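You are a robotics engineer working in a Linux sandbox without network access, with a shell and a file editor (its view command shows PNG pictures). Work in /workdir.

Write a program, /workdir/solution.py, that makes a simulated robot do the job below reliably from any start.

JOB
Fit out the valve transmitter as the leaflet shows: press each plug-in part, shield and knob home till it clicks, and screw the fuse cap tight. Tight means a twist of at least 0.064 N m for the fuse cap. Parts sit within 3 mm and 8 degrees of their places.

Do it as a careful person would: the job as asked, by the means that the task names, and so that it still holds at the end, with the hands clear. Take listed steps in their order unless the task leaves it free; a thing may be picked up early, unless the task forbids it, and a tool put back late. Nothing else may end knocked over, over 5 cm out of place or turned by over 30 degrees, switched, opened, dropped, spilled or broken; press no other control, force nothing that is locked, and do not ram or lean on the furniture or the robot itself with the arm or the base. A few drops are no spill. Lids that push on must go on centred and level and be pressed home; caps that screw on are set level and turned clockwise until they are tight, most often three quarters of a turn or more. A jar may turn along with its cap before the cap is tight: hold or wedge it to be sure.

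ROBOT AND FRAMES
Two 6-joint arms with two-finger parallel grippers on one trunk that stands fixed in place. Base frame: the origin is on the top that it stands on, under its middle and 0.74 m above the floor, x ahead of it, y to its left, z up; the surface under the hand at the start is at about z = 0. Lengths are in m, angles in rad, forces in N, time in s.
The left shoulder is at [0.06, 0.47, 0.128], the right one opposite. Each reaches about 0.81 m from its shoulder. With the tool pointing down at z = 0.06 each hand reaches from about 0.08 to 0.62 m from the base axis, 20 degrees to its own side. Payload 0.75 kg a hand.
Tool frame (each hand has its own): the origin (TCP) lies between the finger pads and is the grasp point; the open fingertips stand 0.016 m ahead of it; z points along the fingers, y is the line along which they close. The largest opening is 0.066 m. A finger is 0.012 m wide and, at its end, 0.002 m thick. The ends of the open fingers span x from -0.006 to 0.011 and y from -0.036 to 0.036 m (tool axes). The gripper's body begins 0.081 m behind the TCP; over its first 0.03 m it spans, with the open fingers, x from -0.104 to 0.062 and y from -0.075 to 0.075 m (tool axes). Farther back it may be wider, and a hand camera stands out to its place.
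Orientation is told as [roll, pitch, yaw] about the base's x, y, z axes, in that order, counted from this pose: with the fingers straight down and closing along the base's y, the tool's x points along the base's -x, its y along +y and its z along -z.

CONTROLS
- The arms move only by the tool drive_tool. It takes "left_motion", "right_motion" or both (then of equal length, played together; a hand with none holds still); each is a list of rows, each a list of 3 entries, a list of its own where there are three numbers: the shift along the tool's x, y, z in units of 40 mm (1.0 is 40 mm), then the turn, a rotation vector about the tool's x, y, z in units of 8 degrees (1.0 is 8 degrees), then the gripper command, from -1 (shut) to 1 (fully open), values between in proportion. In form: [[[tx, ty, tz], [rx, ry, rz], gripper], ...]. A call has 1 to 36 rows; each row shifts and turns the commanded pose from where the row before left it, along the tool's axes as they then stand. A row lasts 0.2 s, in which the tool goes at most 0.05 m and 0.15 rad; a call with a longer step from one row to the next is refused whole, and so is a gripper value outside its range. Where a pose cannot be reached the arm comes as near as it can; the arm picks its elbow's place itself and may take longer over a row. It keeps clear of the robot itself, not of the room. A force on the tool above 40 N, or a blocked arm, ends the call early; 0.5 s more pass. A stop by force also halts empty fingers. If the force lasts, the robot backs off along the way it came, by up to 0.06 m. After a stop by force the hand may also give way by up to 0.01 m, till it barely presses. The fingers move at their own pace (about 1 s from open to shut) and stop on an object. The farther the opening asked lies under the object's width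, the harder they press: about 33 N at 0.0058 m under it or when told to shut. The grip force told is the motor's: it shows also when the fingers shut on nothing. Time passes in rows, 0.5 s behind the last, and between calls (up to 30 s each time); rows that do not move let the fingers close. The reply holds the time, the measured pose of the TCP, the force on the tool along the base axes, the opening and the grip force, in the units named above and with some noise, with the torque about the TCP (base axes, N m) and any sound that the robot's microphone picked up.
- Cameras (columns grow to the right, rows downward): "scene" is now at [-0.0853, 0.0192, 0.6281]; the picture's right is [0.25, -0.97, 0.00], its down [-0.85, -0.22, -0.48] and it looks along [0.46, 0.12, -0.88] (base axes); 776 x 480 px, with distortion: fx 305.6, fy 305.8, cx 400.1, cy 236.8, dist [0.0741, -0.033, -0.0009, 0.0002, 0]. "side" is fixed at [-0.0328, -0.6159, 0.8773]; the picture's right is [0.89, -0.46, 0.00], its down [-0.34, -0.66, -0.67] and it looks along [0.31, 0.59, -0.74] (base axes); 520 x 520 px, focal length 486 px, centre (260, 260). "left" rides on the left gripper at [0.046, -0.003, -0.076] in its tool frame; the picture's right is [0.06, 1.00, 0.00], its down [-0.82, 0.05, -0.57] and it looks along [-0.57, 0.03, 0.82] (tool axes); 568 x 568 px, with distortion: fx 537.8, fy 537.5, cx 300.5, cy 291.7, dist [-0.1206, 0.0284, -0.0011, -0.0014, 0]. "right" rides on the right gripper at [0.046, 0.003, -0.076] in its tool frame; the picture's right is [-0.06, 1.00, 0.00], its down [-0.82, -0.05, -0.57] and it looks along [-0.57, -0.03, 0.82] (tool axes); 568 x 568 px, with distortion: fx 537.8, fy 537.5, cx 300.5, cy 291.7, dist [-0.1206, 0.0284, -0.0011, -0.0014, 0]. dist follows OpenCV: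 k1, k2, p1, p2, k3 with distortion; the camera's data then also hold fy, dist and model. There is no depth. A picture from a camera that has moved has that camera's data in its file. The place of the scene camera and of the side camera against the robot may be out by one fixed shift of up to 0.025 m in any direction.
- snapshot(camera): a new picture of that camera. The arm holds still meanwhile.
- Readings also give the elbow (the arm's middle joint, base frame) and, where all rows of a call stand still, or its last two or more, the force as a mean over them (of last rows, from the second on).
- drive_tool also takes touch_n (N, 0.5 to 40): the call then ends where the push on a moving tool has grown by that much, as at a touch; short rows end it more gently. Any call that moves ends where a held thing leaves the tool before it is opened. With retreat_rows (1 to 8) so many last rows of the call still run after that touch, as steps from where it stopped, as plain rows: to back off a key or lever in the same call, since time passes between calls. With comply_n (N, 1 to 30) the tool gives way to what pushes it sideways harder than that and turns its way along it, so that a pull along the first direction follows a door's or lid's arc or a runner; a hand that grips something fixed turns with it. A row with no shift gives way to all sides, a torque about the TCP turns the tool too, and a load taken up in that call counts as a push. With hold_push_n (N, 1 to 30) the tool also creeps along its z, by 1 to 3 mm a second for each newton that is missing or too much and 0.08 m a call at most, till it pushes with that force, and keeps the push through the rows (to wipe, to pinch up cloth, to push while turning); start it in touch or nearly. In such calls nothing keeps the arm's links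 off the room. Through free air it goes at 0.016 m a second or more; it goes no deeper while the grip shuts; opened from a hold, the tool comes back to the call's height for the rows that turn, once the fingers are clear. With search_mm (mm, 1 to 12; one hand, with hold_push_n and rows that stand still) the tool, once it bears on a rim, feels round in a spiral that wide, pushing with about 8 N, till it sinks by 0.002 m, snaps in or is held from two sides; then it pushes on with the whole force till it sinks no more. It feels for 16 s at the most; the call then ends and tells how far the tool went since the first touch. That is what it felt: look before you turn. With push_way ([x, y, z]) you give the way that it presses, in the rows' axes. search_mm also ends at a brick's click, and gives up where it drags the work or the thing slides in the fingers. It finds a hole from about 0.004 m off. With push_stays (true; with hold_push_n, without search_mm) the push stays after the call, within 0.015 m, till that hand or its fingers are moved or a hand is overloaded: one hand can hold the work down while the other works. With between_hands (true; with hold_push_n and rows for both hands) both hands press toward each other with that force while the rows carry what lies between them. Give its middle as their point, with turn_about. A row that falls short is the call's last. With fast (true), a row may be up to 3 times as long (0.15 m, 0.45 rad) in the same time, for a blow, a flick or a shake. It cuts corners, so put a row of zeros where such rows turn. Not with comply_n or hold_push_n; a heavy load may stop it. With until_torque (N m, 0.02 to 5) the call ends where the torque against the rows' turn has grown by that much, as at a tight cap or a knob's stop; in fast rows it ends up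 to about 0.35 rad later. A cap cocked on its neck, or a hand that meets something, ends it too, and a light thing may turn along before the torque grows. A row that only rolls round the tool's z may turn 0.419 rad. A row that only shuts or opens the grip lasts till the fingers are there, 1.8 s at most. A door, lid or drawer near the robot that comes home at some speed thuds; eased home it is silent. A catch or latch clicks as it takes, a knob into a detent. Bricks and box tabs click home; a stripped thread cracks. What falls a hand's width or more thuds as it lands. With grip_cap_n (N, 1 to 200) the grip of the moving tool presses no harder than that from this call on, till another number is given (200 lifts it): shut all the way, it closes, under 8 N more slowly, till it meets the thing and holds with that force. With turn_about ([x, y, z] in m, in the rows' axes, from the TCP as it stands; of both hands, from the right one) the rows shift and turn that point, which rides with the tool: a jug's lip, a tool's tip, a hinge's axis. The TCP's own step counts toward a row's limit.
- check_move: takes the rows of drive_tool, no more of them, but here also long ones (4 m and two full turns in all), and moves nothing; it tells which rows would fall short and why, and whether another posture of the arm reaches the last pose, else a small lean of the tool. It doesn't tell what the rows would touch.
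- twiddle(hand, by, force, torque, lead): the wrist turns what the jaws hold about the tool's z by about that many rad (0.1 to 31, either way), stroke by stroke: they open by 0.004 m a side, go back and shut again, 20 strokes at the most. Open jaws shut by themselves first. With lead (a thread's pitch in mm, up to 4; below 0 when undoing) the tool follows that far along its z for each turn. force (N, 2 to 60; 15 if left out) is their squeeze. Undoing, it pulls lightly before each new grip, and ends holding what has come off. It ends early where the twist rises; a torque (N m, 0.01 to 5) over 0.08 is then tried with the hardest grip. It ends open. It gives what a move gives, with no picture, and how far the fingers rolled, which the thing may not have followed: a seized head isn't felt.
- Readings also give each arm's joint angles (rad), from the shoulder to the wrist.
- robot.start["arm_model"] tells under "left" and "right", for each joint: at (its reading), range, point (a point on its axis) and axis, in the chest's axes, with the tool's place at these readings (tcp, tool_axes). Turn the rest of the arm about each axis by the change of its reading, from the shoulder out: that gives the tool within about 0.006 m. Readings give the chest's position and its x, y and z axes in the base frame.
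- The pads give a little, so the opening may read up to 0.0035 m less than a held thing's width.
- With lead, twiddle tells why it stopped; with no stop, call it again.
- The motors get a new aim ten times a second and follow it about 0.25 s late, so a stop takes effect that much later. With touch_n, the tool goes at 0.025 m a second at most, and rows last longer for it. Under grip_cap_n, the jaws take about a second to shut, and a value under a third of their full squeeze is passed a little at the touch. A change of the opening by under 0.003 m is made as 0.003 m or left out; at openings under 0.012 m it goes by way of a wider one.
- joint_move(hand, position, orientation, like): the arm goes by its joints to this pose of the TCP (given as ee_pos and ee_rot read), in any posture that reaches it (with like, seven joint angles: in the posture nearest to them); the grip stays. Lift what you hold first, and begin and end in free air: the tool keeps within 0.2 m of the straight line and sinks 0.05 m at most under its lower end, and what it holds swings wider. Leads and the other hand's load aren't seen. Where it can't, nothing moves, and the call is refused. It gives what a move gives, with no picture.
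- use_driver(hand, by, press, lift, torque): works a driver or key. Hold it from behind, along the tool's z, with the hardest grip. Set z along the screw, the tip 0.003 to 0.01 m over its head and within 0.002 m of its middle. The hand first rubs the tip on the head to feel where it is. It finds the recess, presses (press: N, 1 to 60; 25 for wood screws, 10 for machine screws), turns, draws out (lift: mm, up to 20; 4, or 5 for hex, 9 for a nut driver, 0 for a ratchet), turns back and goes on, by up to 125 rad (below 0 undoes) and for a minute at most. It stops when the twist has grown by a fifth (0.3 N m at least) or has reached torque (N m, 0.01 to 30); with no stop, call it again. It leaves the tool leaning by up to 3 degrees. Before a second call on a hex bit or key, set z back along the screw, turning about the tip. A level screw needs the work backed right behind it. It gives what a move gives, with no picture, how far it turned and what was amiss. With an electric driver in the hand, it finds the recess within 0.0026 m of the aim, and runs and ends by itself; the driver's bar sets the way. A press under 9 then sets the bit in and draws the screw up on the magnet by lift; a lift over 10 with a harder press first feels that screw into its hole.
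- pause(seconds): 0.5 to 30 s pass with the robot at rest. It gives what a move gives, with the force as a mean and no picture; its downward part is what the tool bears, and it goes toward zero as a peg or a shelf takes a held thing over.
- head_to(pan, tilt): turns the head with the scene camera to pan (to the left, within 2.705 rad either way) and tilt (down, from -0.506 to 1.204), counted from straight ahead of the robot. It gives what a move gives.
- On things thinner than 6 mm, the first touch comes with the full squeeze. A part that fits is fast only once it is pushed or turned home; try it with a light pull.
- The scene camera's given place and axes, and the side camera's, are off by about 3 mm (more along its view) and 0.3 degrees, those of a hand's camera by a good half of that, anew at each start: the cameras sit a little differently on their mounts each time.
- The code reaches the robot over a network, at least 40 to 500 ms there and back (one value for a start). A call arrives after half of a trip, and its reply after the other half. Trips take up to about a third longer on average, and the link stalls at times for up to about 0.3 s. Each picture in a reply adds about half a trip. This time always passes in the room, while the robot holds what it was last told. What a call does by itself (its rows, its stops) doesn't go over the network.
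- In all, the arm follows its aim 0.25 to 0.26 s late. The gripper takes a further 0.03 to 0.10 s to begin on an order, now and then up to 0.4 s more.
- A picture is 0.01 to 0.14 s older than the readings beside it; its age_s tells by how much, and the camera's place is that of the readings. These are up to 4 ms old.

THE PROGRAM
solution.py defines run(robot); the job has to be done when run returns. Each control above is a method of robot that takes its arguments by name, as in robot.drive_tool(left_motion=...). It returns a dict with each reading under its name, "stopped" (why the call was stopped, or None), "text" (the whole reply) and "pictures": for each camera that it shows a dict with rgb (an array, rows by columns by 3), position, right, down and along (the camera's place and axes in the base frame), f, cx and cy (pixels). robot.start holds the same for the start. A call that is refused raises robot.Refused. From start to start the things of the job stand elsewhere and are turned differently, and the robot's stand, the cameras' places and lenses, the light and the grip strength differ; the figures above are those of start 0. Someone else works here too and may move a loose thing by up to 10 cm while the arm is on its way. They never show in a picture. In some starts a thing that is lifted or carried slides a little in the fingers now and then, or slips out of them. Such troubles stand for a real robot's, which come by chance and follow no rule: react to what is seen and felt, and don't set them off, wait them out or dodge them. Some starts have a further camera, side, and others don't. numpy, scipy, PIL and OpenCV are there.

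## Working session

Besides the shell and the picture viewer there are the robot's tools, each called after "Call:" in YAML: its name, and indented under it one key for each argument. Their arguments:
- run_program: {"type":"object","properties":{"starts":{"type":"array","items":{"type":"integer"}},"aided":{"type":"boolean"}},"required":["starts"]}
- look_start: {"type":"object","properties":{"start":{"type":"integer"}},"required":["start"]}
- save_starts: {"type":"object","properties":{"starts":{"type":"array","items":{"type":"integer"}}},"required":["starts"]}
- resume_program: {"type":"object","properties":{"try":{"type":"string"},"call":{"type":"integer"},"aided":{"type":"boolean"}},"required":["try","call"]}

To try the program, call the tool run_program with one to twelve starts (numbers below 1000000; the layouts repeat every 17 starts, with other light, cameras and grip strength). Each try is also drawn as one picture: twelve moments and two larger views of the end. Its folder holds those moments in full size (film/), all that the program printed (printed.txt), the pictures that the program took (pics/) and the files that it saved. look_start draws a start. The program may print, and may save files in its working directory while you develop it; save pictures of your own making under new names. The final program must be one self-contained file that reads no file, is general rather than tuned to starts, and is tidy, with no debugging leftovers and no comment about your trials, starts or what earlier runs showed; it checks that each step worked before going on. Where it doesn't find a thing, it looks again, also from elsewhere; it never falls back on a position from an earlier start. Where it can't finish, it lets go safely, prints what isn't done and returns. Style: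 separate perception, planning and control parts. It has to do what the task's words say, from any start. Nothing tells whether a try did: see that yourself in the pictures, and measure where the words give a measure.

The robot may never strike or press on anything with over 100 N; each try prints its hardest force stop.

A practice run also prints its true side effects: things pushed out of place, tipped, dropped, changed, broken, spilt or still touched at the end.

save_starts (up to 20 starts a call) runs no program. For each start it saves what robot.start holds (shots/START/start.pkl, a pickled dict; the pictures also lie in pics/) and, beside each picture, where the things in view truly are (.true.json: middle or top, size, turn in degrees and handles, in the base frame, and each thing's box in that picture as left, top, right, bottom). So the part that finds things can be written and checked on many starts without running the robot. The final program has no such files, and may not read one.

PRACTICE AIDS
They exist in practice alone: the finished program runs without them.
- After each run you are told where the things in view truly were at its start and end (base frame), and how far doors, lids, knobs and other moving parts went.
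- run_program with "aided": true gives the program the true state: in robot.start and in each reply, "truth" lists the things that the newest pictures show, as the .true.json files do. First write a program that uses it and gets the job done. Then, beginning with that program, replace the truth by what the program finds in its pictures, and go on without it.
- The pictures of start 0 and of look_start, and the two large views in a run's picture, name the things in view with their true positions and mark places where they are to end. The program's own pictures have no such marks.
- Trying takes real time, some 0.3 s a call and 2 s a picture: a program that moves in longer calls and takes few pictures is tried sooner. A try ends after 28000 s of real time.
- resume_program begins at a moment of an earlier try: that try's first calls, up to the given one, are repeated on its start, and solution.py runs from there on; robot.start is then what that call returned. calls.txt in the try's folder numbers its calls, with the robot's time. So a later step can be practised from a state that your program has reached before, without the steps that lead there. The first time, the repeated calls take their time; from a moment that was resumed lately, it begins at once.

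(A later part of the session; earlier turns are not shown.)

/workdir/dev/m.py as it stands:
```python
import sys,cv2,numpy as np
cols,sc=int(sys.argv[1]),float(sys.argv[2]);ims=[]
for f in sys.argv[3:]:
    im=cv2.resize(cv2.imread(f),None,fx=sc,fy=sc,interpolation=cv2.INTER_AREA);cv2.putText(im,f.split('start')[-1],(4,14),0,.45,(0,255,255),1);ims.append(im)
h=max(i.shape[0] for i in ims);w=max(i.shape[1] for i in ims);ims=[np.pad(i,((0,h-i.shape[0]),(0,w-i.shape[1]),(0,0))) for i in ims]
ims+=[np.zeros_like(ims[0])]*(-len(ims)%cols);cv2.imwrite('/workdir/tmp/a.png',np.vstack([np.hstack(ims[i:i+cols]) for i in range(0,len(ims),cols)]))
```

```bash
cd /workdir && sed -n 1,199p src/f_vision.py; cat dev/pics.py
```

```text
# ======================================================================
# Perception: pictures, and fitting outlines to them
# ======================================================================

def camera_pose(data):
    axes = np.array([data["right"], data["down"], data["along"]]).T
    return make_pose(Rotation.from_matrix(axes).as_matrix(), data["position"])


class Picture:
    """One picture with its lens; `pose` is the best estimate of where the camera was."""

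    def __init__(self, data, side=None, read_q=None, opening=None):
        self.side, self.read_q, self.opening = side, read_q, opening
        self.rgb = np.asarray(data["rgb"])
        self.pose = camera_pose(data)
        self.lens = np.array([[data["f"], 0, data["cx"]], [0, data.get("fy", data["f"]), data["cy"]], [0, 0, 1]])
        self.distortion = np.array(data.get("dist", np.zeros(5)), float)
        self.size = np.array(self.rgb.shape[1::-1])
        self.blocked = np.zeros(self.rgb.shape[:2], bool)
        self.table = np.zeros(3)
        self._tones = None

    @property
    def tones(self):
        """The colours on a scale on which noise is alike in light and shade."""
        if self._tones is None:
            self._tones = cv2.GaussianBlur(16 * np.sqrt(self.rgb.astype(np.float32) + 6), (0, 0), 0.8)
        return self._tones

    def pixels(self, points):
        """Where points in the camera's frame show."""
        depth = np.maximum(points[..., Z], 1e-3)
        x, y = np.clip(points[..., X] / depth, -1.7, 1.7), np.clip(points[..., Y] / depth, -1.7, 1.7)
        k1, k2, p1, p2, k3 = self.distortion
        r = x * x + y * y
        gain = 1 + r * (k1 + r * (k2 + r * k3))
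        bent = np.stack([x * gain + 2 * p1 * x * y + p2 * (r + 2 * x * x),
                         y * gain + 2 * p2 * x * y + p1 * (r + 2 * y * y)], -1)
        return bent * np.diag(self.lens)[:2] + self.lens[:2, 2]

    def project(self, points):
        """Where points in the base frame show."""
        return self.pixels((points - self.pose[:3, 3]) @ self.pose[:3, :3])

    def sharpness(self, pose):
        """Pixels to the millimetre on a thing, within the range over which edge searches scale with it."""
        return np.clip(self.lens[0, 0] * MM / np.linalg.norm(pose[:3, 3] - self.pose[:3, 3]) / 1.6, 1, 2)

    def shows(self, pixels, border=3):
        """Which pixels are in the picture and not behind the fingers."""
        inside = ((pixels > border) & (pixels < self.size - 1 - border)).all(-1)
        index = np.clip(pixels, 0, self.size - 1).astype(int)
        return inside & ~self.blocked[index[..., 1], index[..., 0]]

    def block_fingers(self, mount, margin=1.2 * MM):
        mask = np.zeros(self.blocked.shape, np.uint8)
        for sign, pair in itertools.product((-1, 1), zip(FINGER, FINGER[1:])):
            corners = np.array([(x, sign * (self.opening / 2 + y), z + margin) for z, least, most, thickness in pair
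                                for x in (least - margin, most + margin) for y in (-margin / 2, thickness + margin)])
            seen = move_points(inverse(mount), corners)
            straight = seen[:, :2] / np.maximum(seen[:, 2:], 0.004)
            rim = cv2.convexHull(straight.astype(np.float32))[:, 0]
            rim = np.clip(np.linspace(rim, np.roll(rim, -1, 0), 8, axis=1).reshape(-1, 2), -0.8, 0.8)
            cv2.fillPoly(mask, [self.pixels(np.c_[rim, np.ones(len(rim))]).round().astype(np.int32)], 1)
        self.blocked = mask > 0


def screened(points, eye, screens, margin=0.5 * MM):
    """Which points are hidden from the eye by the screens, which are (outline, pose) pairs."""
    hidden = np.zeros(len(points), bool)
    for outline, pose in screens:
        into = inverse(pose)
        hidden |= outline.hides(move_points(into, points), into[:3, :3] @ eye + into[:3, 3], -margin)
    return hidden


def edge_samples(picture, outline, pose, screens=()):
    """The visible edge points of a thing: in its own frame, as pixels, and their direction there."""
    eye = inverse(pose) @ picture.pose[:, 3]
    points, directions = outline.seen_from(eye[:3])
    world = move_points(pose, points)
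    pixels = picture.project(world)
    shows = picture.shows(pixels) & ((world - picture.pose[:3, 3]) @ picture.pose[:3, Z] > 0.02)
    shows[shows] = ~screened(world[shows], picture.pose[:3, 3], screens)
    ahead = picture.project(move_points(pose, points[shows] + 1e-4 * directions[shows]))
    return points[shows], pixels[shows], unit(ahead - pixels[shows])


def sample_image(image, pixels):
    pixels = pixels.astype(np.float32)
    return cv2.remap(image, pixels[..., 0], pixels[..., 1], cv2.INTER_LINEAR, borderMode=cv2.BORDER_REPLICATE)


class EdgeMatch:
    """The edges in a picture that lie near those of an outline, and how they pull on its pose."""

    def __init__(self, picture, outline, pose, width, screens=()):
        points, pixels, tangents = edge_samples(picture, outline, pose, screens)
        self.width, self.count = width, len(points)
        if not self.count:
            return
        normals = np.c_[-tangents[:, 1], tangents[:, 0]]
        reach = int(3 * width + 2)
        across = pixels[:, None] + np.arange(-reach - 1, reach + 2)[:, None] * normals[:, None]
        profile = sum(sample_image(picture.tones, across + k * tangents[:, None]) for k in (-1.5, 0, 1.5)) / 3
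        slope = np.linalg.norm(profile[:, 2:] - profile[:, :-2], axis=2) / 3.46
        before, here, after = slope[:, :-2], slope[:, 1:-1], slope[:, 2:]
        peak = (here > before) & (here >= after) & (here > 1)
        nudge = 0.5 * (before - after) / np.minimum(before - 2 * here + after, -1e-6)
        self.offsets = np.arange(-reach + 1, reach) + np.where(peak, nudge, 0)
        self.strengths = np.where(peak, here / (here + 4), 0)
        view = inverse(picture.pose) @ pose
        seen = move_points(view, points)
        pull = np.c_[normals, -(normals * seen[:, :2]).sum(1) / seen[:, Z]] * picture.lens[0, 0] / seen[:, 2:]
        pull = pull @ view[:3, :3]
        self.jacobian = np.c_[pull, np.cross(points, pull)]

    def equations(self, change):
        """Information matrix and vector for a change of pose, and the share of edges that then agree."""
        misses = self.offsets - (self.jacobian @ change)[:, None]
        votes = self.strengths * np.exp(-0.5 * (misses / self.width) ** 2)
        total = votes.sum(1)
        trust = total / (total + 0.08)
        weighted = self.jacobian.T * trust / (2 * self.width) ** 2
        return weighted @ self.jacobian, weighted @ ((votes * self.offsets).sum(1) / (total + 1e-9)), trust.mean()


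@dataclass
class Fit:
    pose: np.ndarray
    agreement: float
    count: int
    information: np.ndarray


def fit_outline(picture, outline, guess, spread, widths=(3, 2, 1.5, 1, 0.8), screens=()):
    """Fits a thing's pose to one picture; spread is how far the guess may be off, in the thing's frame."""
    prior = np.diag(np.asarray(spread, float) ** -2)
    pose = guess
    for width in widths:
        match = EdgeMatch(picture, outline, pose, width, screens)
        if match.count < 8:
            return Fit(guess, 0.0, 0, np.zeros((6, 6)))
        drift, change = to_vector(inverse(guess) @ pose), np.zeros(6)
        for _ in range(5):
            matrix, vector, agreement = match.equations(change)
            change = np.linalg.solve(matrix + prior, vector - prior @ drift)
        pose = pose @ from_vector(change)
    return Fit(pose, agreement, match.count, matrix)


def oriented_edges(tones):
    """For each of eight directions, how much edge runs that way at each pixel."""
    gx, gy = cv2.Sobel(tones, -1, 1, 0) / 8, cv2.Sobel(tones, -1, 0, 1) / 8
    xx, xy, yy = (gx * gx).sum(2), (gx * gy).sum(2), (gy * gy).sum(2)
    maps = []
    for angle in np.arange(8) * np.pi / 8:
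        c, s = np.float32(np.cos(angle)), np.float32(np.sin(angle))
        across = np.maximum(c * c * yy - 2 * c * s * xy + s * s * xx, 0)
        edge = np.maximum(np.sqrt(across) - 1.5 * np.sqrt(np.maximum(xx + yy - across, 0)), 0)
        maps.append(cv2.GaussianBlur(edge / (edge + 8), (0, 0), 0.8))
    return np.array(maps)


def edge_maps(picture, scale):
    """The oriented edges of the shrunk picture."""
    tones = cv2.resize(picture.tones, None, fx=1 / scale, fy=1 / scale, interpolation=cv2.INTER_AREA)
    blocked = cv2.resize(picture.blocked.astype(np.uint8), tones.shape[1::-1]) > 0
    return np.where(blocked, np.float32(0.15), oriented_edges(tones))


def direction_bins(tangents):
    return np.round(np.arctan2(tangents[..., 1], tangents[..., 0]) / np.pi * 8).astype(int) % 8


def search_outline(picture, outline, guesses, reach):
    """Slides the outline over the picture, up to reach pixels from each guess; gives the best pose."""
    half = reach // 2
    maps = np.pad(edge_maps(picture, 2), ((0, 0), (half, half), (half, half)), constant_values=0.15)
    best = (-1, None)
    for guess in guesses:
        points, pixels, tangents = edge_samples(picture, outline, guess)
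        if len(points) < 20:
            continue
        cells = np.round(pixels / 2 - 0.25).astype(int)
        score = sum(maps[k, y:y + 2 * half + 1, x:x + 2 * half + 1]
                    for (x, y), k in zip(cells, direction_bins(tangents))) / len(points)
        if score.max() > best[0]:
            slide = 2 * (np.array(np.unravel_index(score.argmax(), score.shape))[::-1] - half)
            best = (score.max(), (guess, points, pixels + slide))
    if best[1] is None:
        return guesses[0]
    guess, points, pixels = best[1]
    seen = move_points(inverse(picture.pose) @ guess, points)
    _, turn, move = cv2.solvePnP(seen, pixels, picture.lens, picture.distortion, np.zeros(3), np.zeros(3), True)
    return picture.pose @ from_vector(np.r_[move.ravel(), turn.ravel()]) @ inverse(picture.pose) @ guess
import pickle,glob,sys,json,numpy as np,cv2
sys.path.insert(0,'/workdir/dev')
import lib
def records(run):
    f=open('/workdir/runs/%s/pics.pkl'%run,'rb');out=[]
    while True:
        try:out.append(pickle.load(f))
        except EOFError:break
    return out
_F={}
def files(run):
    if run not in _F:
        d='/workdir/runs/%s/'%run
        calls=[int(l.split()[0]) for l in open(d+'calls.txt') if 'snapshot' in l]
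        F=sorted((f for f in glob.glob(d+'pics/*.png') if '/000_' not in f),key=lambda f:int(f.split('/')[-1].split('_')[0]))
        _F[run]=dict(zip(calls,F))
    return _F[run]
def picture(run,m):
    if m['n'] not in files(run):return None
    p=object.__new__(lib.Picture)
    p.rgb=cv2.imread(files(run)[m['n']])[...,::-1].copy()
    p.side,p.read_q,p.opening,p.pose,p.lens,p.distortion,p.table,p.n=m['side'],m['read_q'],m['opening'],m['pose'],m['lens'],m['dist'],m['table'],m['n']
    p.size=np.array(p.rgb.shape[1::-1]);p._tones=None;p.blocked=np.zeros(p.rgb.shape[:2],bool)
    p.mount=mount(run,m['side']);p.block_fingers(p.mount)
    return p
_M={}
def state(run):
    if run not in _M:
        d=pickle.load(open(sorted(glob.glob('/workdir/runs/%s/state*.pkl'%run))[0],'rb'))
        c=lib.Calibration(d['mounts'],d['first']);c.adopt(d['numbers']);_M[run]=(c,d)
    return _M[run]
def mount(run,side):return state(run)[0].mounts[side]
def sheet(ims,cols,path='/workdir/tmp/a.png'):
    h=max(i.shape[0] for i in ims);w=max(i.shape[1] for i in ims);rows=-(-len(ims)//cols)
    S=np.zeros((rows*h,cols*w,3),'u1')
    for k,i in enumerate(ims):S[k//cols*h:k//cols*h+i.shape[0],k%cols*w:k%cols*w+i.shape[1]]=i
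    cv2.imwrite(path,S[...,::-1])
def bright(p):return (255*(p.rgb/255)**0.7).astype('u1')
```

```bash
cd /workdir && for s in 21 22; do grep -B14 -A8 "HEARD pop" runs/035_start$s/out.txt | head -24 | cut -c1-150; echo; done; grep -A22 "^DRAG" runs/035_start22/out.txt | cut -c1-150 | head -30;  grep -A22 "^DRAG" runs/035_start21/out.txt | cut -c1-150 | head -30
```

```text
   in hand 0.265 [-0.   0.   0.1 -0.  -0.2  0. ]
   in hand 0.264 [-0.1  0.   0.1 -0.  -0.2  0. ]
   TRUE ref #268 [-1.8  0.3 -1.1] (0, 68.0) 0.302
   slide 0.0 [0. 0.] 0.395 0.395 0.395 down [-0.5  0.9]
   in hand 0.369 [-0.1 -0.  -0.   0.1 -0.1  0. ]
   TRUE held #270 [-1.6 -0.5 -1. ] (0, 68.0) 0.584
travel left 3 None [-1.1 -8.   2.2 -1.5 -3.8  0.3]
   slide 0.0 [0. 0.] 0.327 0.327 0.339 down [-0.5  0.9]
   in hand 0.413 [ 0.2 -0.   0.3 -0.  -0.  -0. ]
   TRUE held #272 [-0.8  0.2 -1.6] (0, -157.0) 0.546
   chassis [0.1 0.1] 0.773 205
   settle [ 0.5 -0.4 -0.6  1.9  1.  -0. ] [ 0.2  4.2 -5.2  0.9  3.  -1. ]
   hover [-0.4 -0.5 12.2  1.  -1.9 -0. ]
   sink 0 [-0.3 -0.6  6.4  0.3  0.   3.3] [ 0.8 -1.  -1.3]
   HEARD pop
   sink 0 [-1.   0.   2.5  2.6 -1.8 -3.9] [-0.5  1.3  0.2]
   OUTCOME home [354.5  -8.1 144.5]
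   HEARD snap
   let go
travel left 2 None [ 0.6  5.5 -9.2 -2.5  5.6  3.2]
   seated cooler 1.025 [ -0.3  -0.4   0.7 -14.5  -3.6   0. ]
STEP 4 cooler #282 clicks 0
MOVE #282 t=659.5 cooler standing [389.1 265.    9.5] left tau 10 [10.   0.  20.5] -> fitted [354.5  57.9 144.5] cost 11.609 41.8 41.8 cpu 129
--

   in hand 0.253 [-0.1  0.1  0.  -0.1 -0.8  0. ]
   in hand 0.253 [-0.1  0.1  0.1 -0.1 -0.9  0. ]
   TRUE ref #327 [ 2.4  0.9 -1.6] (0, -145.0) 0.42
   slide 0.0 [0. 0.] 0.38 0.38 0.38 down [-0.4  0.9]
   in hand 0.38 [ 0.   0.2 -0.2 -0.3  0.2  0. ]
   TRUE held #329 [ 1.3  0.9 -1.4] (0, -145.0) 0.506
travel left 3 None [ 0.6  4.7 -5.8  3.5  2.3 -0. ]
   slide 0.0 [0. 0.] 0.264 0.264 0.273 down [-0.4  0.9]
   in hand 0.357 [ 0.  -0.1  0.4  0.  -1.3 -0. ]
   TRUE held #331 [ 2.5  0.9 -2. ] (1, -25.0) 0.279
   chassis [ 0.4 -0.5] 0.814 209
   settle [ 1.3 -0.2 -1.6  1.6 -3.9  2. ] [-0.   2.6  0.7  3.8 -5.5 -0.5]
   settle [-0.3  0.  -0.2  0.3  1.4  1.9] [-0.2 -0.2  1.1 -0.4 -0.4 -2.2]
   hover [-0.1  0.3 12.6  1.5  0.1  1.9]
   HEARD pop
   sink 0 [-0.2 -1.1  6.5  1.5  0.   4.4] [ 2.2 -1.6 -0.1]
   sink 0 [-0.6 -0.6  4.5  2.4  0.   2.1] [-1.1  1.   1.3]
   OUTCOME home [352.1  57.2 144.5]
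   HEARD snap
   let go
travel left 2 None [ 0.7 -0.2  2.1  1.6 -6.1  0.1]
   seated cooler 0.964 [ 0.3 -0.1  1.  -7.7 -8.2  0. ]
STEP 5 small valve #342 clicks 0

DRAG cooler left [ -0. -25.   0.] [[-19.3  81.4 -54.8]
 [ 77.3  47.   42.6]
 [ 60.4 -34.2 -72. ]]
travel left 2 None [ 1.9 -2.1 -1.6  0.4  1.7 -1.7]
   settle [-0.3  0.   0.  -1.1  0.2  1.7] [ 0.1 -1.3  1.2 -1.6 -1.  -0.1]
   drag [-0.3  0.5  1.5  3.3  4.5  1.1] [ 4.   1.4 20.2]
   drag [ -1.1 -23.9  -1.9   2.7   4.6   0.8] [-0.6  1.7  0.3]
travel left 2 None [-1.4  0.   1.9 -1.8 -3.7  2.8]
travel left 2 None [-3.1  1.9 -2.4  0.3  1.8 -4.2]
   examine cooler 0.032 2
travel left 2 None [-2.4 -5.2  1.8 -1.   0.4 -4. ]
travel left 2 None [-6.9  0.4 -2.9  4.2 -3.9 -8. ]
travel left 2 None [-5.5 -6.6 -0.1  0.7 -4.8 -7.6]
   way round cooler 0.037 0.927 0.854
search [0.  0.3 0. ] 3 {} [('shield', 'lying', 1.23), ('shield', 'lying', 1.14), ('shield', 'lying', 0.84), ('relay', 'lying', 0.81), ('fuse cap', 'st
travel left 2 None [-2.  -2.2  0.4  1.  -0.1 -2.8]
travel left 2 None [-1.8 -2.1 -0.2  1.2  0.4 -2.9]
   way round cooler 0.049 0.803 0.706
   examine cooler 0.803 2
MOVE #275 t=664.8 cooler upside down [ 18.9 346.1   8.9] left tau -135 [-8.  0. -2.] -> lying [426.1 390.2  12.9] cost 33.657 30.8 41.8 cpu 126
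travel left 2 None [-1.8  3.3  2.  -1.2 -0.6 -1.3]
   track [ 1.8 11.5  9.6 10.2] [array([ 0.9,  1.2, -0. ]), array([-11.4,  10.7, -11.9]), array([-10.7,   9.7, -27.9]), array([-10.8,  10.1,  23.9])]
   before grasp 0.115 0.027 [ 15.6  -0.5   0.1  -0.2  -0.8 209.4]
DRAG small valve right [ -0. -25.   0.] [[ 98.   18.5  -6.7]
 [ 19.7 -92.1  33.5]
 [  0.  -34.2 -94. ]]
travel right 3 None [ 1.2 -6.9  4.1  1.5 -1.8 -2.8]
   settle [-0.7 -0.2  0.4 -0.4 -1.6  2.8] [ 0.7 -3.6  1.9 -1.4  0.7 -0.9]
   drag [ 0.7 -0.9  0.  -0.9 -5.9  1.3] [-1.5 -4.2 10. ]
   STOPPED stopped in row 4 (right hand): the held thing left the tool; the commanded pose is now the measured one
travel right 2 None [ 0.5  0.2  3.8 -1.7 -3.7  6. ]
travel right 2 None [ 5.1 -3.6 -0.3 -2.4 -0.5  3.6]
   way round small valve 0.135 0.03 0.03
   examine small valve 0.03 2
travel right 2 None [-1.7 -3.   7.1 -0.9 -1.7 -5.8]
travel right 2 None [-0.4  3.8 -2.   0.5  0.5  0.8]
travel right 2 None [ 1.6  1.2  1.4 -0.1  2.6 -2.8]
travel right 2 None [15.8  1.1  0.1 -7.7 10.1 14.3]
travel right 2 None [ -7.4  -7.    7.    9.3  -5.3 -10.8]
   way round small valve -0.419 0.816 0.638
travel right 2 None [ 2.9 -2.3  2.9 -0.7 -0.8  5.4]
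travel right 2 None [-1.5  2.3  3.   1.2 -8.7  0.7]
   way round small valve 0.397 0.712 0.724
   examine small valve 0.712 2
search [ 0.3 -0.4  0. ] 5 {} [('shield', 'lying', 1.23), ('shield', 'lying', 1.07), ('shield', 'lying', 0.86), ('relay', 'lying', 1.1), ('fuse cap', '
MOVE #421 t=967.0 small valve lying [ 276.9 -335.4   11.1] right tau -85 [-13.    0.   40.5] -> fitted [292.4 -58.   56.5] cost 22.57 26.0 37.0 cpu 19
```

```bash
cd /workdir && cat src/e_parts.py | sed -n 1,229p
```

```text
# ======================================================================
# The parts, in mm: the origin at the middle of the foot, z up the part
# ======================================================================

def turned_outline(profile, circles, cores):
    """A round part from its profile of (radius, height) pairs, its circular edges and its opaque lengths."""
    outline = Outline()
    for lower, upper in zip(profile, profile[1:]):
        if upper[1] - lower[1] > 1.8:
            outline.flank(0, 0, lower, upper, int(np.hypot(*np.subtract(upper, lower)) / 2.2) + 1)
    for radius, height in circles:
        outline.circle(0, 0, height, radius, int(2.4 * radius) + 4)
    for radius, bottom, top in cores:
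        outline.tube(0, 0, bottom, top, 0, radius)
    return outline


def valve_outline(profile, circles, cores, plate):
    radius, bottom, top = plate
    outline = turned_outline(profile, circles, cores + [plate])
    outline.flank(0, 0, (radius, bottom + 2), (radius, top - 2), int((top - bottom) / 4))
    return outline


def can_outline(half_x, half_y, height, seam=None):
    outline = Outline()
    outline.block((-half_x, -half_y, 0), (half_x, half_y, height), 1.5, 1.8)
    if seam:
        outline.rectangle(0, 0, seam, half_x, half_y, 3)
    return outline


def marks_on(body, pins=(), pin_length=0, rings=()):
    """Details that show at one end of a part only: pins at (x, y) places, and rings of (radius, height)."""
    outline = Outline()
    outline.tubes, outline.boxes = body.tubes, body.boxes
    for x, y in pins:
        outline.line((x, y, -0.8), (x, y, -pin_length), 4)
    for radius, height in rings:
        outline.circle(0, 0, height, radius, 20)
    return outline


def pin_ring(radius):
    return [(radius * np.cos(angle), radius * np.sin(angle)) for angle in np.arange(16) * np.pi / 8]


@dataclass
class Kind:
    """What a kind of part looks like and where it can be held."""
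    name: str
    half: tuple         # half its size along x and y
    height: float
    pins: float
    is_round: bool
    lies: bool          # how it is usually found
    outline: Outline
    colours: list       # (from height, to height, colour)
    marks: Outline = None

    @property
    def bulk(self):
        return self.height * self.half[X] * self.half[Y]


# Colours as the logarithm of red to green, blue to green and brightness, against the table's; then the leeway of each.
ORANGE = (0.51, -0.41, -0.43), (0.14, 0.17, 0.4)
BROWN = (0.19, 0.02, -0.9), (0.1, 0.1, 0.35)
GLASS = (-0.09, 0.17, -0.42), (0.05, 0.06, 0.25)
SILVER = (-0.07, 0.18, 0.1), (0.05, 0.06, 0.7)
BLACK = (-0.06, 0.15, -1.0), (0.08, 0.09, 0.4)
GREEN = (-0.74, -0.32, -0.5), (0.35, 0.2, 0.35)
STEEL = (-0.06, 0.17, 0.1), (0.06, 0.08, 0.7)
MAROON = (0.76, 0.14, -0.42), (0.3, 0.1, 0.45)
CREAM = (-0.02, 0.02, 0.41), (0.05, 0.07, 0.35)
CRYSTAL_COLOURS = {"red": ((0.87, 0.12, -0.43), (0.35, 0.1, 0.45)), "yellow": ((0.1, -0.95, 0), (0.08, 0.45, 0.45)),
                   "blue": ((-0.41, 0.8, -0.3), (0.25, 0.3, 0.45))}


def describe_kinds():
    coil = turned_outline([(15, 1.6), (15, 21), (15.7, 21), (15.7, 55), (15, 55), (15, 58.4)],
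                          [(13.4, 0), (15, 1.6), (15, 58.4), (13.4, 60)], [(13.4, 0, 60), (15, 1.6, 58.4)])
    output = valve_outline([(16.4, 1.5), (16.4, 21.2), (15.7, 21.2), (18, 27.5), (18, 74), (12.9, 82.8), (6.3, 85.2),
                            (4.4, 85.2), (4.4, 95)], [(14.9, 0), (16.4, 1.5), (16.4, 21.2), (3.9, 95.2), (15.5, 31.6),
                                                      (15.5, 68.7)],
                           [(14.9, 0, 2), (16.4, 1.5, 21.2), (3.9, 85, 95.2)], (11.1, 31.6, 68.7))
    small = valve_outline([(10.5, 1.2), (10.5, 37.5), (5.4, 44.4), (2.1, 47.7)], [(9.3, 0), (9.1, 8.2), (9.1, 33.3)],
                          [(9.3, 0, 3)], (6.7, 8.2, 33.3))
    shield = turned_outline([(15.5, 0), (15.5, 59.5)], [(15.5, 0), (15.5, 59.5)], [(15.5, 0, 59.5)])
    cooler = turned_outline([(12.9, 1), (12.9, 18)], [(12.9, 18), (12.9, 1), (8, 18)], [(12.9, 0, 18)])
    fuse = turned_outline([(5, 1), (5, 37)], [(4.3, 38), (5, 28.4), (5, 9.6), (5, 1)], [(5, 1, 37), (4.3, 0, 38)])
    cap = turned_outline([(12.3, 0), (12.3, 20), (13.1, 20), (13.1, 31)], [(12.3, 0), (13.1, 31)],
                         [(12.3, 0, 20), (13.1, 20, 31)])
    knob = turned_outline([(15.8, 0), (15.8, 2.3), (11.8, 2.3), (11.8, 21)], [(15.8, 0), (15.8, 2.3), (11.8, 21)],
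                          [(15.8, 0, 2.3), (11.8, 0, 21)])
    relay, crystal = can_outline(14, 14, 37, 7), can_outline(4.5, 9.5, 24)
    crystal_pins = marks_on(crystal, [(0, side * y) for side in (-1, 1) for y in (5.5, 6.7)], 4)
    kinds = [
        Kind("coil", (15.8, 15.8), 60, 7, True, True, coil, [(4, 56, ORANGE)], marks_on(coil, pin_ring(9), 7)),
        Kind("output valve", (18, 18), 95.2, 9, True, True, output, [(4, 18, BROWN), (35, 65, GLASS)]),
        Kind("cooler", (12.9, 12.9), 18, 0, True, False, cooler, [(16, 18, SILVER)]),
        Kind("small valve", (10.5, 10.5), 47.7, 6.5, True, True, small, [(12, 30, GLASS)],
             marks_on(small, pin_ring(6), 6.5)),
        Kind("shield", (15.5, 15.5), 59.5, 0, True, True, shield, [(5, 55, BLACK)], marks_on(shield, rings=[(5.6, 59.5)])),
        Kind("relay", (14, 14), 37, 7, False, True, relay, [(1.5, 5.5, BLACK), (10, 34, GREEN)]),
        Kind("fuse", (5, 5), 38, 0, True, False, fuse, [(30, 37, STEEL)]),
        Kind("fuse cap", (13.1, 13.1), 31, 0, True, False, cap, [(20, 31, MAROON)]),
        Kind("knob", (15.8, 15.8), 21, 0, True, False, knob, [(18, 21, CREAM)])]
    kinds += [Kind(name + " crystal", (4.5, 9.5), 24, 4, False, True, crystal, [(4, 20, colour)], crystal_pins)
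              for name, colour in CRYSTAL_COLOURS.items()]
    return {kind.name: kind for kind in kinds}


KINDS = describe_kinds()
PART_COUNTS = {name: 1 for name in KINDS} | {"output valve": 2, "cooler": 2, "small valve": 3, "shield": 3, "knob": 2}


def resting_pose(kind, posture):
    """A part's pose on a table, with the middle of its footprint at the origin."""
    if posture == "standing":
        return np.eye(4)
    if posture == "upside down":
        return shift(z=kind.height * MM) @ spin(X, np.pi)
    if posture == "lying":
        return shift(-kind.height / 2 * MM, 0, kind.half[X] * MM) @ spin(Y, np.pi / 2)
    return shift(-kind.height / 2 * MM, 0, kind.half[Y] * MM) @ spin(Y, np.pi / 2) @ spin(Z, np.pi / 2)


def postures_of(kind):
    """The ways in which a part can rest on the table, the usual one first."""
    postures = ["lying", "standing"] if kind.lies else ["standing", "lying"]
    if not kind.name.endswith("valve") and kind.name != "fuse":
        postures.append("upside down")
    return postures + ["on edge"] * (kind.half[X] != kind.half[Y])


# Round parts that are thinner in places: radius, from height, to height.
STEPPED = {"output valve": [(18, -9, 84), (4.5, 84, 95.2)], "knob": [(11.8, 0, 21), (15.8, 0, 2.3)]}


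def part_solids(kind, pose):
    if not kind.is_round:
        return [Solid.box(pose, *[(-half * MM, half * MM) for half in kind.half], (-kind.pins * MM, kind.height * MM))]
    posts = STEPPED.get(kind.name, [(kind.half[X], -kind.pins, kind.height)])
    return [Solid.post(pose, *np.array(post) * MM) for post in posts]


def part_balls(kind, pose):
    """Balls that cover a part."""
    radius = (kind.half[X] if kind.is_round else np.hypot(*kind.half) * 0.9) * MM
    ends = np.array([(0, 0, -kind.pins * MM + 0.6 * radius), (0, 0, kind.height * MM - 0.6 * radius)])
    return ball_row(*move_points(pose, ends), int(kind.height * MM / radius) + 2, radius)


@dataclass(eq=False)
class Part:
    kind: Kind
    pose: np.ndarray
    posture: str
    score: float = 0.0
    certainty: float = 1.0  # how well its foot is known from its top
    seat: "Seat" = None     # where it stands on the chassis, if it does
    misfits: Counter = field(default_factory=Counter)       # how often each seat has failed to take it

    @property
    def middle(self):
        return (self.pose @ (0, 0, self.kind.height / 2 * MM, 1))[:3]

    def solids(self):
        return part_solids(self.kind, self.pose)

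    def overlaps(self, other):
        """Whether the two could not both be there."""
        small, big = sorted((self, other), key=lambda part: part.kind.bulk)
        spine = move_points(small.pose, np.linspace(0.1, 0.8, 7)[:, None] * (0, 0, small.kind.height * MM))
        return big.solids()[0].distance(spine).min() - min(small.kind.half) * MM < -0.004


# Where the fingers may hold each kind: from height, to height, and the widths there along y and along x.
HOLDS = {"coil": (3, 58, (31, 31)), "output valve": (28, 73, (36, 36)), "cooler": (2, 18, (25.8, 25.8)),
         "small valve": (3, 37, (21, 21)), "shield": (2, 59, (31, 31)), "relay": (2, 36, (28, 28)),
         "fuse": (2, 37, (10, 10)), "fuse cap": (3, 31, (25.5, 25.5)), "knob": (5, 21, (23.5, 23.5))}
HOLDS |= {name + " crystal": (1, 23, (19, 9)) for name in CRYSTAL_COLOURS}
# Where the fingertips press on each kind from above: the height, and the opening between them.
PRESSES = {"coil": (60, 12), "output valve": (85, 14), "cooler": (18, 12), "small valve": (45, 9), "shield": (59.5, 18),
           "relay": (37, 12), "knob": (21, 12)} | {name + " crystal": (24, 0) for name in CRYSTAL_COLOURS}
# Kinds whose members look alike, though each may latch on one of their seats only.
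PAIRED = ("shield", "knob")


@dataclass(eq=False)
class Seat:
    """Where a part is to stand, in mm on the chassis: its foot, and the foot's height at the rim it has to pass."""
    kind: str
    x: float
    y: float
    z: float
    rim: float
    clear: float = 0        # the height of whatever the part has to be lowered over first
    clicks: bool = True

    @property
    def depth(self):
        return (self.rim - self.z) * MM

    @property
    def lift(self):
        """How far above the seat the part is free to move sideways."""
        return (max(self.rim + KINDS[self.kind].pins, self.clear) - self.z) * MM

    def pose(self, chassis):
        return chassis @ shift(self.x * MM, self.y * MM, self.z * MM)


def leaflet_steps():
    """The seats in the order in which the leaflet fills them."""
    def inside(kind, socket, clicks=True):
        return Seat(kind, *socket[:2], KINDS[kind].pins - 1, socket[-1], clicks=clicks)

    seats = [inside("coil", COIL_SOCKET)] + [inside("output valve", socket) for socket in OUTPUT_SOCKETS]
    seats += [Seat("cooler", *socket[:2], 93.5, 103.3, clicks=False) for socket in OUTPUT_SOCKETS]
    seats += [inside("small valve", socket) for socket in SMALL_SOCKETS]
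    seats += [Seat("shield", *socket[:2], -1, socket[-1], 54) for socket in SMALL_SOCKETS]
    seats += [inside("relay", RELAY_SOCKET), inside("fuse", FUSE_HOLDER, False)]
    seats += [Seat("fuse cap", *FUSE_HOLDER[:2], 18.8, FUSE_HOLDER[-1], 38, False)]
    seats += [inside(colour + " crystal", socket) for colour, socket in CRYSTAL_SOCKETS.items()]
    return seats + [Seat("knob", *shaft[:2], 4.6, shaft[-1]) for shaft in SHAFTS]
```

```bash
cd /workdir && grep -n "" runs/035_start27/out.txt | sed -n '/STEP 17/,$p' | grep -v "settle\|travel\|track\|in hand" | cut -c1-190 | head -120
```

```text
932:STEP 17 knob #993 clicks 0
933:MOVE #993 t=2055.2 knob standing [ 347.  -516.4   10.6] right tau 0 [-4.   0.  20.5] -> fitted [281.7 -57.9  55.6] cost 10.383 39.5 39.5 cpu 329
936:   before grasp 0.52 0.593 [ 0.3  0.9  1.2 -0.8 -0.7  0. ]
939:   shut 22.1 23.5 [ 0.5  0.3 -0.5] [ 0.6 -0.2 -0.4]
942:   slide 0.0 [0. 0.] 0.409 0.409 0.409 down [0. 1.]
944:   ADAPT [-1.3 -0.1  2.7  0.1 10.7 -3.8]
946:   slide 0.0 [0. 0.] 0.466 0.466 0.466 down [-0.  1.]
948:   let go
949:MOVE #1015 t=2097.6 knob standing [ 382.3 -526.9   10.5] right tau 0 [-4.   0.  20.5] -> fitted [281.7 -57.9  55.6] cost 10.383 39.5 39.5 cpu 337
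952:   before grasp 0.07 0.06 [-5.2 -0.3 -0.1  0.2  0.2 -0. ]
955:   examine knob 0.08 3
960:search [ 0.4 -0.5  0. ] 4 {'knob': 1} [('knob', 'standing', 1.23)]
961:MOVE #1031 t=2137.4 knob standing [ 131.  -169.9   11.4] right tau -25 [ 2.  0. 23.] -> fitted [281.7 -57.9  55.6] cost 10.772 39.5 39.5 cpu 343
964:   before grasp 0.449 0.425 [ 0.3 -0.8  0.6 -0.  -2.4 -0. ]
966:TROUBLE the fingers do not get down to the knob
967:MOVE #1038 t=2153.0 knob standing [ 131.3 -169.1   12. ] right tau -20 [ 3.  0. 23.] -> fitted [281.7 -57.9  55.6] cost 10.835 39.5 39.5 cpu 345
970:   before grasp 0.486 0.481 [-0.4 -0.2  0.8  0.6 -1.2 -0. ]
972:TROUBLE the fingers do not get down to the knob
973:MOVE #1046 t=2166.6 knob standing [ 131.8 -169.1   12.8] right tau -25 [ 2.  0. 23.] -> fitted [281.7 -57.9  55.6] cost 10.915 39.5 39.5 cpu 348
976:   before grasp 0.557 0.804 [ 0.5 -0.2  0.3 -1.6 -3.2 -0. ]
978:TROUBLE the fingers do not get down to the knob
979:MOVE #1054 t=2180.7 knob standing [ 131.9 -168.5   13.1] right tau 25 [ 3.   0.  20.5] -> fitted [281.7 -57.9  55.6] cost 10.972 39.5 39.5 cpu 350
982:   before grasp 0.472 0.45 [-0.5  0.5 -0.2  0.6 -1.  -0. ]
985:   shut 25.3 23.5 [0.2 0.9 0.5] [0.1 0.9 0.6]
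988:   slide 0.0 [0. 0.] 0.126 0.126 0.126 down [-0.4  0.9]
991:   slide 0.0 [0. 0.] 0.079 0.079 0.113 down [-0.4  0.9]
993:   chassis [-0.   0.2] 0.82 38
995:   hover [-0.7  0.4 15.3  0.4  5.   3.4]
996:   sink 0 [-0.1 -0.9  9.2 -3.4 -1.1  1.2] [-0.9 -1.2 -1.7]
997:   sink 0 [-0.5 -1.   1.6 -2.1  0.8  0.1] [ 0.5  0.1 -0.5]
998:   sink 0 [-0.1 -1.  -1.2 -1.1 -4.2 -0.3] [-1.4 -0.1  1.8]
999:   sink 0 [-0.  -1.1 -3.3 -1.  -6.3  1.7] [0.7 1.1 3.2]
1000:   sink 0 [ 0.1 -1.4 -5.1 -1.1 -6.3  1.9] [0.8 1.3 2.6]
1001:   sink 0 [ 0.2 -1.4 -7.5 -2.1 -6.4  2.4] [0.4 1.9 2.9]
1002:   sink 0 [-0.8 -1.  -9.7 -0.7 -1.4  1.9] [0.7 1.8 3.4]
1003:   sink 0 [ -1.3  -1.  -10.1  -1.8   2.5   2.5] [-1.1  0.3  9.9]
1004:   sink 3 [ -1.6  -1.1 -10.1   0.1   3.5   6.7] [-0.1 -0.4  9.1]
1005:   sink 6 [ -1.7  -1.  -10.2  -0.2   5.5   2.8] [-0.6  0.5 17.1]
1006:   sink 9 [ -1.6  -1.  -10.2  -0.3   7.5   2.9] [ 0.9  2.6 17.1]
1007:   sink 12 [ -1.6  -1.  -10.2   1.4   7.5   2.1] [ 1.2  4.8 18.1]
1008:   sink 15 [ -1.7  -1.  -10.1   1.4   9.5   4.2] [ 4.1  8.5 16.4]
1009:   sink 18 [ -1.7  -1.  -10.1   1.4   9.5   6.1] [ 2.6  7.6 23.6]
1010:   sink 21 [ -1.6  -0.9 -10.1   1.4   9.5   6.1] [ 0.7  4.8 27. ]
1011:   sink 24 [ -1.5  -0.7 -10.2   1.4   9.5   6.1] [ 1.6  2.1 28.2]
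1012:   OUTCOME silent [281.7 -57.9  55.6]
1014:   slide 1.5 [  3.5 -10. ] 0.092 0.034 0.097 down [-0.4  0.9]
1016:   ADAPT [-3.4  0.  10.1 -0.  26.2 -0. ]
1018:   slide 0.0 [0. 0.] 0.21 0.21 0.237 down [-0.4  0.9]
1020:   let go
1021:MOVE #1102 t=2269.9 knob standing [ 299.7 -447.9   10.5] right tau 0 [-4.   0.  20.5] -> fitted [ 282.5 -119.9   55.6] cost 10.277 39.5 39.5 cpu 359
1024:   before grasp 0.549 0.572 [-3.  -3.4  0.9 -1.1 -0.7 -0.1]
1025:MOVE #1105 t=2274.9 knob standing [ 296.7 -451.3   11.4] right tau 0 [-4.   0.  20.5] -> fitted [ 282.5 -119.9   55.6] cost 10.281 39.5 39.5 cpu 361
1028:   before grasp 0.508 0.552 [-0.2 -0.1  0.7 -1.  -1.6 -0. ]
1031:   shut 22.6 23.5 [0.8 0.2 1.1] [0.9 0.2 1.2]
1034:   slide 0.0 [0. 0.] 0.416 0.416 0.416 down [0. 1.]
1037:   slide 0.0 [0. 0.] 0.402 0.402 0.402 down [-0.  1.]
1039:   chassis [-0.2 -0.4] 0.831 41
1041:   hover [ 0.6  0.1 14.  -1.2 -0.6  3. ]
1042:   sink 0 [ 1.4  0.7 12.9  3.1 -5.5 -2. ] [0.  2.  3.3]
1043:   sink 0 [ 1.8  0.7 12.6  5.2 -9.4  0.1] [1.9 2.6 5.1]
1044:   sink 3 [ 0.4  0.3  9.9  2.9 -0.4  2.1] [0.2 1.4 1.7]
1045:   sink 3 [-0.  -0.1  7.7  1.  -0.5  0.3] [1.9 3.1 4.1]
1046:   sink 3 [ 0.1 -0.1  6.1  1.1 -0.5  0.4] [3.  3.2 3.5]
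1047:   sink 3 [ 0.4  0.1  3.7  3.1 -0.4  0.5] [2.8 3.9 3.1]
1048:   sink 3 [ 0.6 -0.   3.1  3.1 -0.4  0.5] [-0.2  1.   7.4]
1049:   sink 6 [ 0.3  0.3  2.   3.2 -1.4  0.6] [-0.2 -1.   9.7]
1050:   sink 6 [ 0.3  0.3  1.9  3.2 -1.4  0.6] [-0.7 -1.4  9.9]
1051:   sink 9 [ 0.4  0.2  1.7  3.2 -1.4  0.6] [ 2.   2.5 14.6]
1052:   HEARD snap
1053:   sink 12 [ 0.2  0.   1.2  3.3 -3.4  0.7] [ 3.1  6.3 18.3]
1054:   OUTCOME home [ 282.5 -119.9   55.6]
1055:   let go
1056:STEP 18 knob #1135 clicks 0
1092:search None 34 {} [('knob', 'standing', 1.24)]
1093:MOVE #1207 t=2457.1 knob standing [ 131.2 -167.4   11.1] right tau 25 [ 3.   0.  20.5] -> fitted [281.7 -57.9  55.6] cost 10.979 39.5 39.5 cpu 385
1097:   before grasp 0.645 0.762 [ 0.8  0.1  0.5  0.1 -0.5  0. ]
1100:   shut 22.6 23.5 [ 0.  -0.4 -0. ] [ 0.  -0.3  0.2]
1103:   slide 0.0 [0. 0.] 0.396 0.396 0.396 down [-0.4  0.9]
1106:   slide 0.0 [0. 0.] 0.246 0.246 0.257 down [-0.4  0.9]
1108:   chassis [ 0.1 -0.1] 0.841 36
1110:   hover [-0.7  0.3 13.7 -1.3  1.  -4.5]
1111:   sink 0 [-1.1 -1.3 11.4  0.3  4.9  3.9] [-0.6  0.4  6.8]
1112:   sink 0 [-1.8 -1.3 11.2 -1.8  9.8  0.9] [-1.2 -1.1  2.9]
1113:   sink 3 [-0.9 -0.5  9.7 -1.5  4.8  2.8] [2.8 4.4 4.1]
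1114:   sink 3 [-0.9 -0.4  7.6 -0.6  2.8  2.5] [2.8 3.  4.3]
1115:   sink 3 [-1.  -0.5  5.8 -0.6  0.8  2.5] [2.8 3.5 3.6]
1116:   sink 3 [-0.7 -0.4  3.2 -0.8  0.7  2.7] [3.4 4.4 4.1]
1117:   sink 3 [-0.7 -0.5  2.  -0.8  0.7  2.8] [-0.1  0.2  9.4]
1118:   sink 3 [-0.7 -0.5  1.8 -0.9  0.7  1.8] [ 0.5  1.8 10.9]
1119:   sink 6 [-0.8 -0.5  1.5 -5.7  2.6 -4. ] [-0.7 -2.1  8.9]
1120:   sink 9 [-1.  -0.2  1.3 -3.   3.7 -3.2] [ 0.6  2.  12.1]
1121:   sink 12 [-0.9 -0.2  0.8 -2.1  4.6 -1.5] [ 2.4  4.6 13.6]
1122:   HEARD snap
1123:   sink 15 [-0.6 -0.1 -0.  -0.2  2.7  0.6] [-0.5 -1.5 18.6]
1124:   OUTCOME home [281.7 -57.9  55.6]
1125:   let go
1127:END #1243 2548.3 cpu 390
```

```bash
cd /workdir && grep -n "" runs/035_start27/out.txt | sed -n '/STEP 6/,/STEP 7/p' | grep -v "settle\|travel\|track\|in hand" | cut -c1-150 | head -60; grep -n "" runs/035_start22/out.txt | sed -n '/MOVE #275/,/STEP 5/p' | grep  "MOVE\|before\|way round\|examine" | cut -c1-150
```

```text
344:STEP 6 small valve #353 clicks 0
345:MOVE #353 t=812.1 small valve lying [ 495.2 -279.4   10.7] right tau 55 [10.   0.  30.9] -> fitted [339.6 -47.2  56.5] cost 12.608 37.0 37.0 cpu 1
348:   before grasp 0.63 1.29 [-0.  -0.2 -0.7  4.4 -1.6  0. ]
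349:   TRUE pre #357 [-0.7 -3.9 -0.6] (90, -18.0) 90.303
350:   way round small valve 0.061 1.289 1.104
354:   shut 19.3 21.0 [-0.4 -0.3  0.2] [-0.5 -0.   0.2]
357:   TRUE ref #366 [-0.3 -4.2 -0.1] (90, -18.0) 91.0
358:   slide 0.0 [0. 0.] 0.337 0.337 0.337 down [0.6 0.8]
360:   TRUE held #368 [-0.5 -4.3 -1. ] (90, -18.0) 91.228
362:   slide 0.0 [2.  4.5] 0.136 0.048 0.136 down [-0.8  0.6]
364:   TRUE held #371 [ 1.8 -4.2 -0.7] (7, -138.0) 0.574
365:   ADAPT [-3.4  0.1 -2.9 -0.3 25.5 -2.4]
367:   slide 0.0 [0. 0.] 0.289 0.289 0.289 down [-0.8  0.6]
369:   TRUE held #373 [ 1.5 -3.4 -1.9] (7, -138.0) 0.308
370:   chassis [0.1 0.2] 0.733 159
372:   hover [-0.6  0.4 12.7  3.7 -2.9 -4.6]
373:   sink 0 [-0.1  0.2  8.8 -0.4  2.7 -0.7] [-0.2  0.4  0.7]
374:   sink 0 [ 0.8 -0.1  7.4 -4.8  5.8  3. ] [-5.5 -6.7  3.7]
375:   sink 0 [ 0.5 -0.4  7.5 -7.6  7.6  0.2] [-6.2 -8.   4. ]
376:   sink 3 [ 0.8  0.   6.  -0.5  4.1 -0.7] [2.9 4.4 2.9]
377:   sink 3 [ 0.8 -0.   4.8  1.2  4.   2.8] [0.9 3.8 3.7]
378:   sink 3 [ 0.8 -0.2  4.1  0.   4.8  2.4] [2.2 4.8 5.4]
379:   sink 6 [ 0.8 -0.2  3.7 -1.7  6.5  1.9] [2. 4. 7.]
380:   sink 9 [ 0.8 -0.2  3.7 -1.1  6.5  2.1] [ 5.3  6.  10.2]
381:   sink 12 [ 0.8 -0.2  3.6  2.2  5.8  4.1] [ 7.3  9.6 11. ]
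382:   sink 15 [ 0.7 -0.2  3.5  3.2  5.8  4.4] [ 7.8  9.  12.2]
383:   sink 18 [ 0.7 -0.2  2.9  2.2  5.7  4.1] [10.8 11.9 16.7]
384:   sink 21 [ 0.6 -0.2  2.7  1.   6.5  2.7] [ 8.7 11.2 20.1]
385:   sink 24 [ 0.6 -0.2  2.4  2.2  6.4  8.1] [ 7.4 11.3 25.3]
386:   OUTCOME silent [339.6 -47.2  56.5]
387:   let go
390:   press right [[-98.5  -1.3  17.4]
391: [ -1.2 100.    0.2]
392: [-17.4   0.  -98.5]]
393:   press 0 [ 0.7  0.1  1.9  4.8 -6.  -0.7] [-2.3 -2.9  4.9]
394:   press 6 [ 0.5 -0.   1.7  4.9 -5.9 -2.7] [ 1.1  1.7 10.6]
395:   press 12 [ 0.5 -0.3  1.4  2.9 -6.  -3. ] [ 3.   4.1 15.4]
396:   press 18 [ 0.9 -0.7  0.8  1.  -8.1 -1.3] [ 3.5  5.  19.6]
397:   HEARD snap
398:   press 24 [ 1.  -0.8 -0.2  0.9 -6.1 -1.3] [ 2.1  2.3 26.1]
399:STEP 7 small valve #404 clicks 0
250:MOVE #275 t=664.8 cooler upside down [ 18.9 346.1   8.9] left tau -135 [-8.  0. -2.] -> lying [426.1 390.2  12.9] cost 33.657 30.8 41.8 cpu 126
253:   before grasp 0.115 0.027 [ 15.6  -0.5   0.1  -0.2  -0.8 209.4]
256:   way round cooler -0.002 0.029 0.034
257:   examine cooler 0.034 3
262:MOVE #287 t=686.2 cooler standing [115.9 329.4   9.3] left tau 25 [ 2.   0.  20.5] -> fitted [352.1  57.2 144.5] cost 11.437 41.8 41.8 cpu 132
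265:   before grasp 0.29 0.389 [ 0.2  0.1  0.2  0.  -0.1  0. ]
269:   examine cooler 0.759 3
270:MOVE #293 t=706.6 cooler standing [116.1 329.4   9.8] left tau 25 [ 2.   0.  20.5] -> fitted [352.1  57.2 144.5] cost 11.43 41.8 41.8 cpu 137
273:   before grasp 0.284 0.358 [ 0.1 -0.1  0.1  0.   0.  -0. ]
277:   examine cooler 0.808 3
278:MOVE #299 t=722.6 cooler standing [116.1 329.2  10.1] left tau 25 [ 2.   0.  20.5] -> fitted [352.1  57.2 144.5] cost 11.428 41.8 41.8 cpu 142
281:   before grasp 0.294 0.378 [-0.4  0.2  0.2  0.  -0.1  0. ]
285:   examine cooler 0.795 3
286:MOVE #305 t=739.1 cooler standing [116.  329.4  10.2] left tau 25 [ 2.   0.  20.5] -> fitted [352.1  57.2 144.5] cost 11.43 41.8 41.8 cpu 148
289:   before grasp 0.291 0.363 [-0.  -0.2  0.1  0.  -0.  -0. ]
293:   examine cooler 0.761 3
294:MOVE #311 t=755.9 cooler standing [116.  329.3  10.3] left tau 25 [ 2.   0.  20.5] -> fitted [352.1  57.2 144.5] cost 11.429 41.8 41.8 cpu 154
297:   before grasp 0.29 0.36 [-0.   0.1  0.1 -0.  -0.   0. ]
301:   examine cooler 0.788 3
302:MOVE #317 t=772.8 cooler standing [116.  329.3  10.4] left tau 25 [ 2.   0.  20.5] -> fitted [352.1  57.2 144.5] cost 11.427 41.8 41.8 cpu 160
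305:   before grasp 0.302 0.369 [-0.2 -0.2  0.1 -0.  -0.1 -0. ]
```

```bash
cd /workdir/dev && sed -n 936,952p ../runs/035_start27/out.txt | cut -c1-170; python m.py 5 0.5 $(ls ../runs/035_start27/o099[4-9]* ../runs/035_start27/o10[0-9]* ../runs/035_start27/o110[0-5]* | head -20)
```

```text
   before grasp 0.52 0.593 [ 0.3  0.9  1.2 -0.8 -0.7  0. ]
   settle [-0.1  0.1  0.7  0.1 -0.8 -0.1] [ 0.2 -2.5  0.2  0.2  1.5  0.1]
   settle [ 0.5  0.3 -0.5 -0.6 -1.6  3.8] [ 1.7  1.7  0.  -0.5 -3.4 -1.8]
   shut 22.1 23.5 [ 0.5  0.3 -0.5] [ 0.6 -0.2 -0.4]
   in hand 0.405 [-0.7  0.1  1.9 -0.  -3.4  0. ]
   in hand 0.405 [-0.6  0.1  2.  -0.  -2.8  0. ]
   slide 0.0 [0. 0.] 0.409 0.409 0.409 down [0. 1.]
   in hand 0.501 [ 0.1  0.1  0.4  0.2 -8.9  0. ]
   ADAPT [-1.3 -0.1  2.7  0.1 10.7 -3.8]
travel right 3 None [ 4.  -1.6 -0.6 -1.5 -0.5  5.9]
   slide 0.0 [0. 0.] 0.466 0.466 0.466 down [-0.  1.]
   in hand 0.549 [-0.   0.   0.2  0.4 -4.9  0. ]
   let go
MOVE #1015 t=2097.6 knob standing [ 382.3 -526.9   10.5] right tau 0 [-4.   0.  20.5] -> fitted [281.7 -57.9  55.6] cost 10.383 39.5 39.5 cpu 337
travel right 2 None [-0.5 -2.2 -2.3 -1.6 -3.4 -2.5]
   track [ 7.  11.  10.9 12.3] [array([-5.1,  1. , -0. ]), array([ -9.1,   4.5, -15.9]), array([-9.1,  4.5, 27.9]), array([-8.9,  4.6, 19.9])]
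   before grasp 0.07 0.06 [-5.2 -0.3 -0.1  0.2  0.2 -0. ]
```

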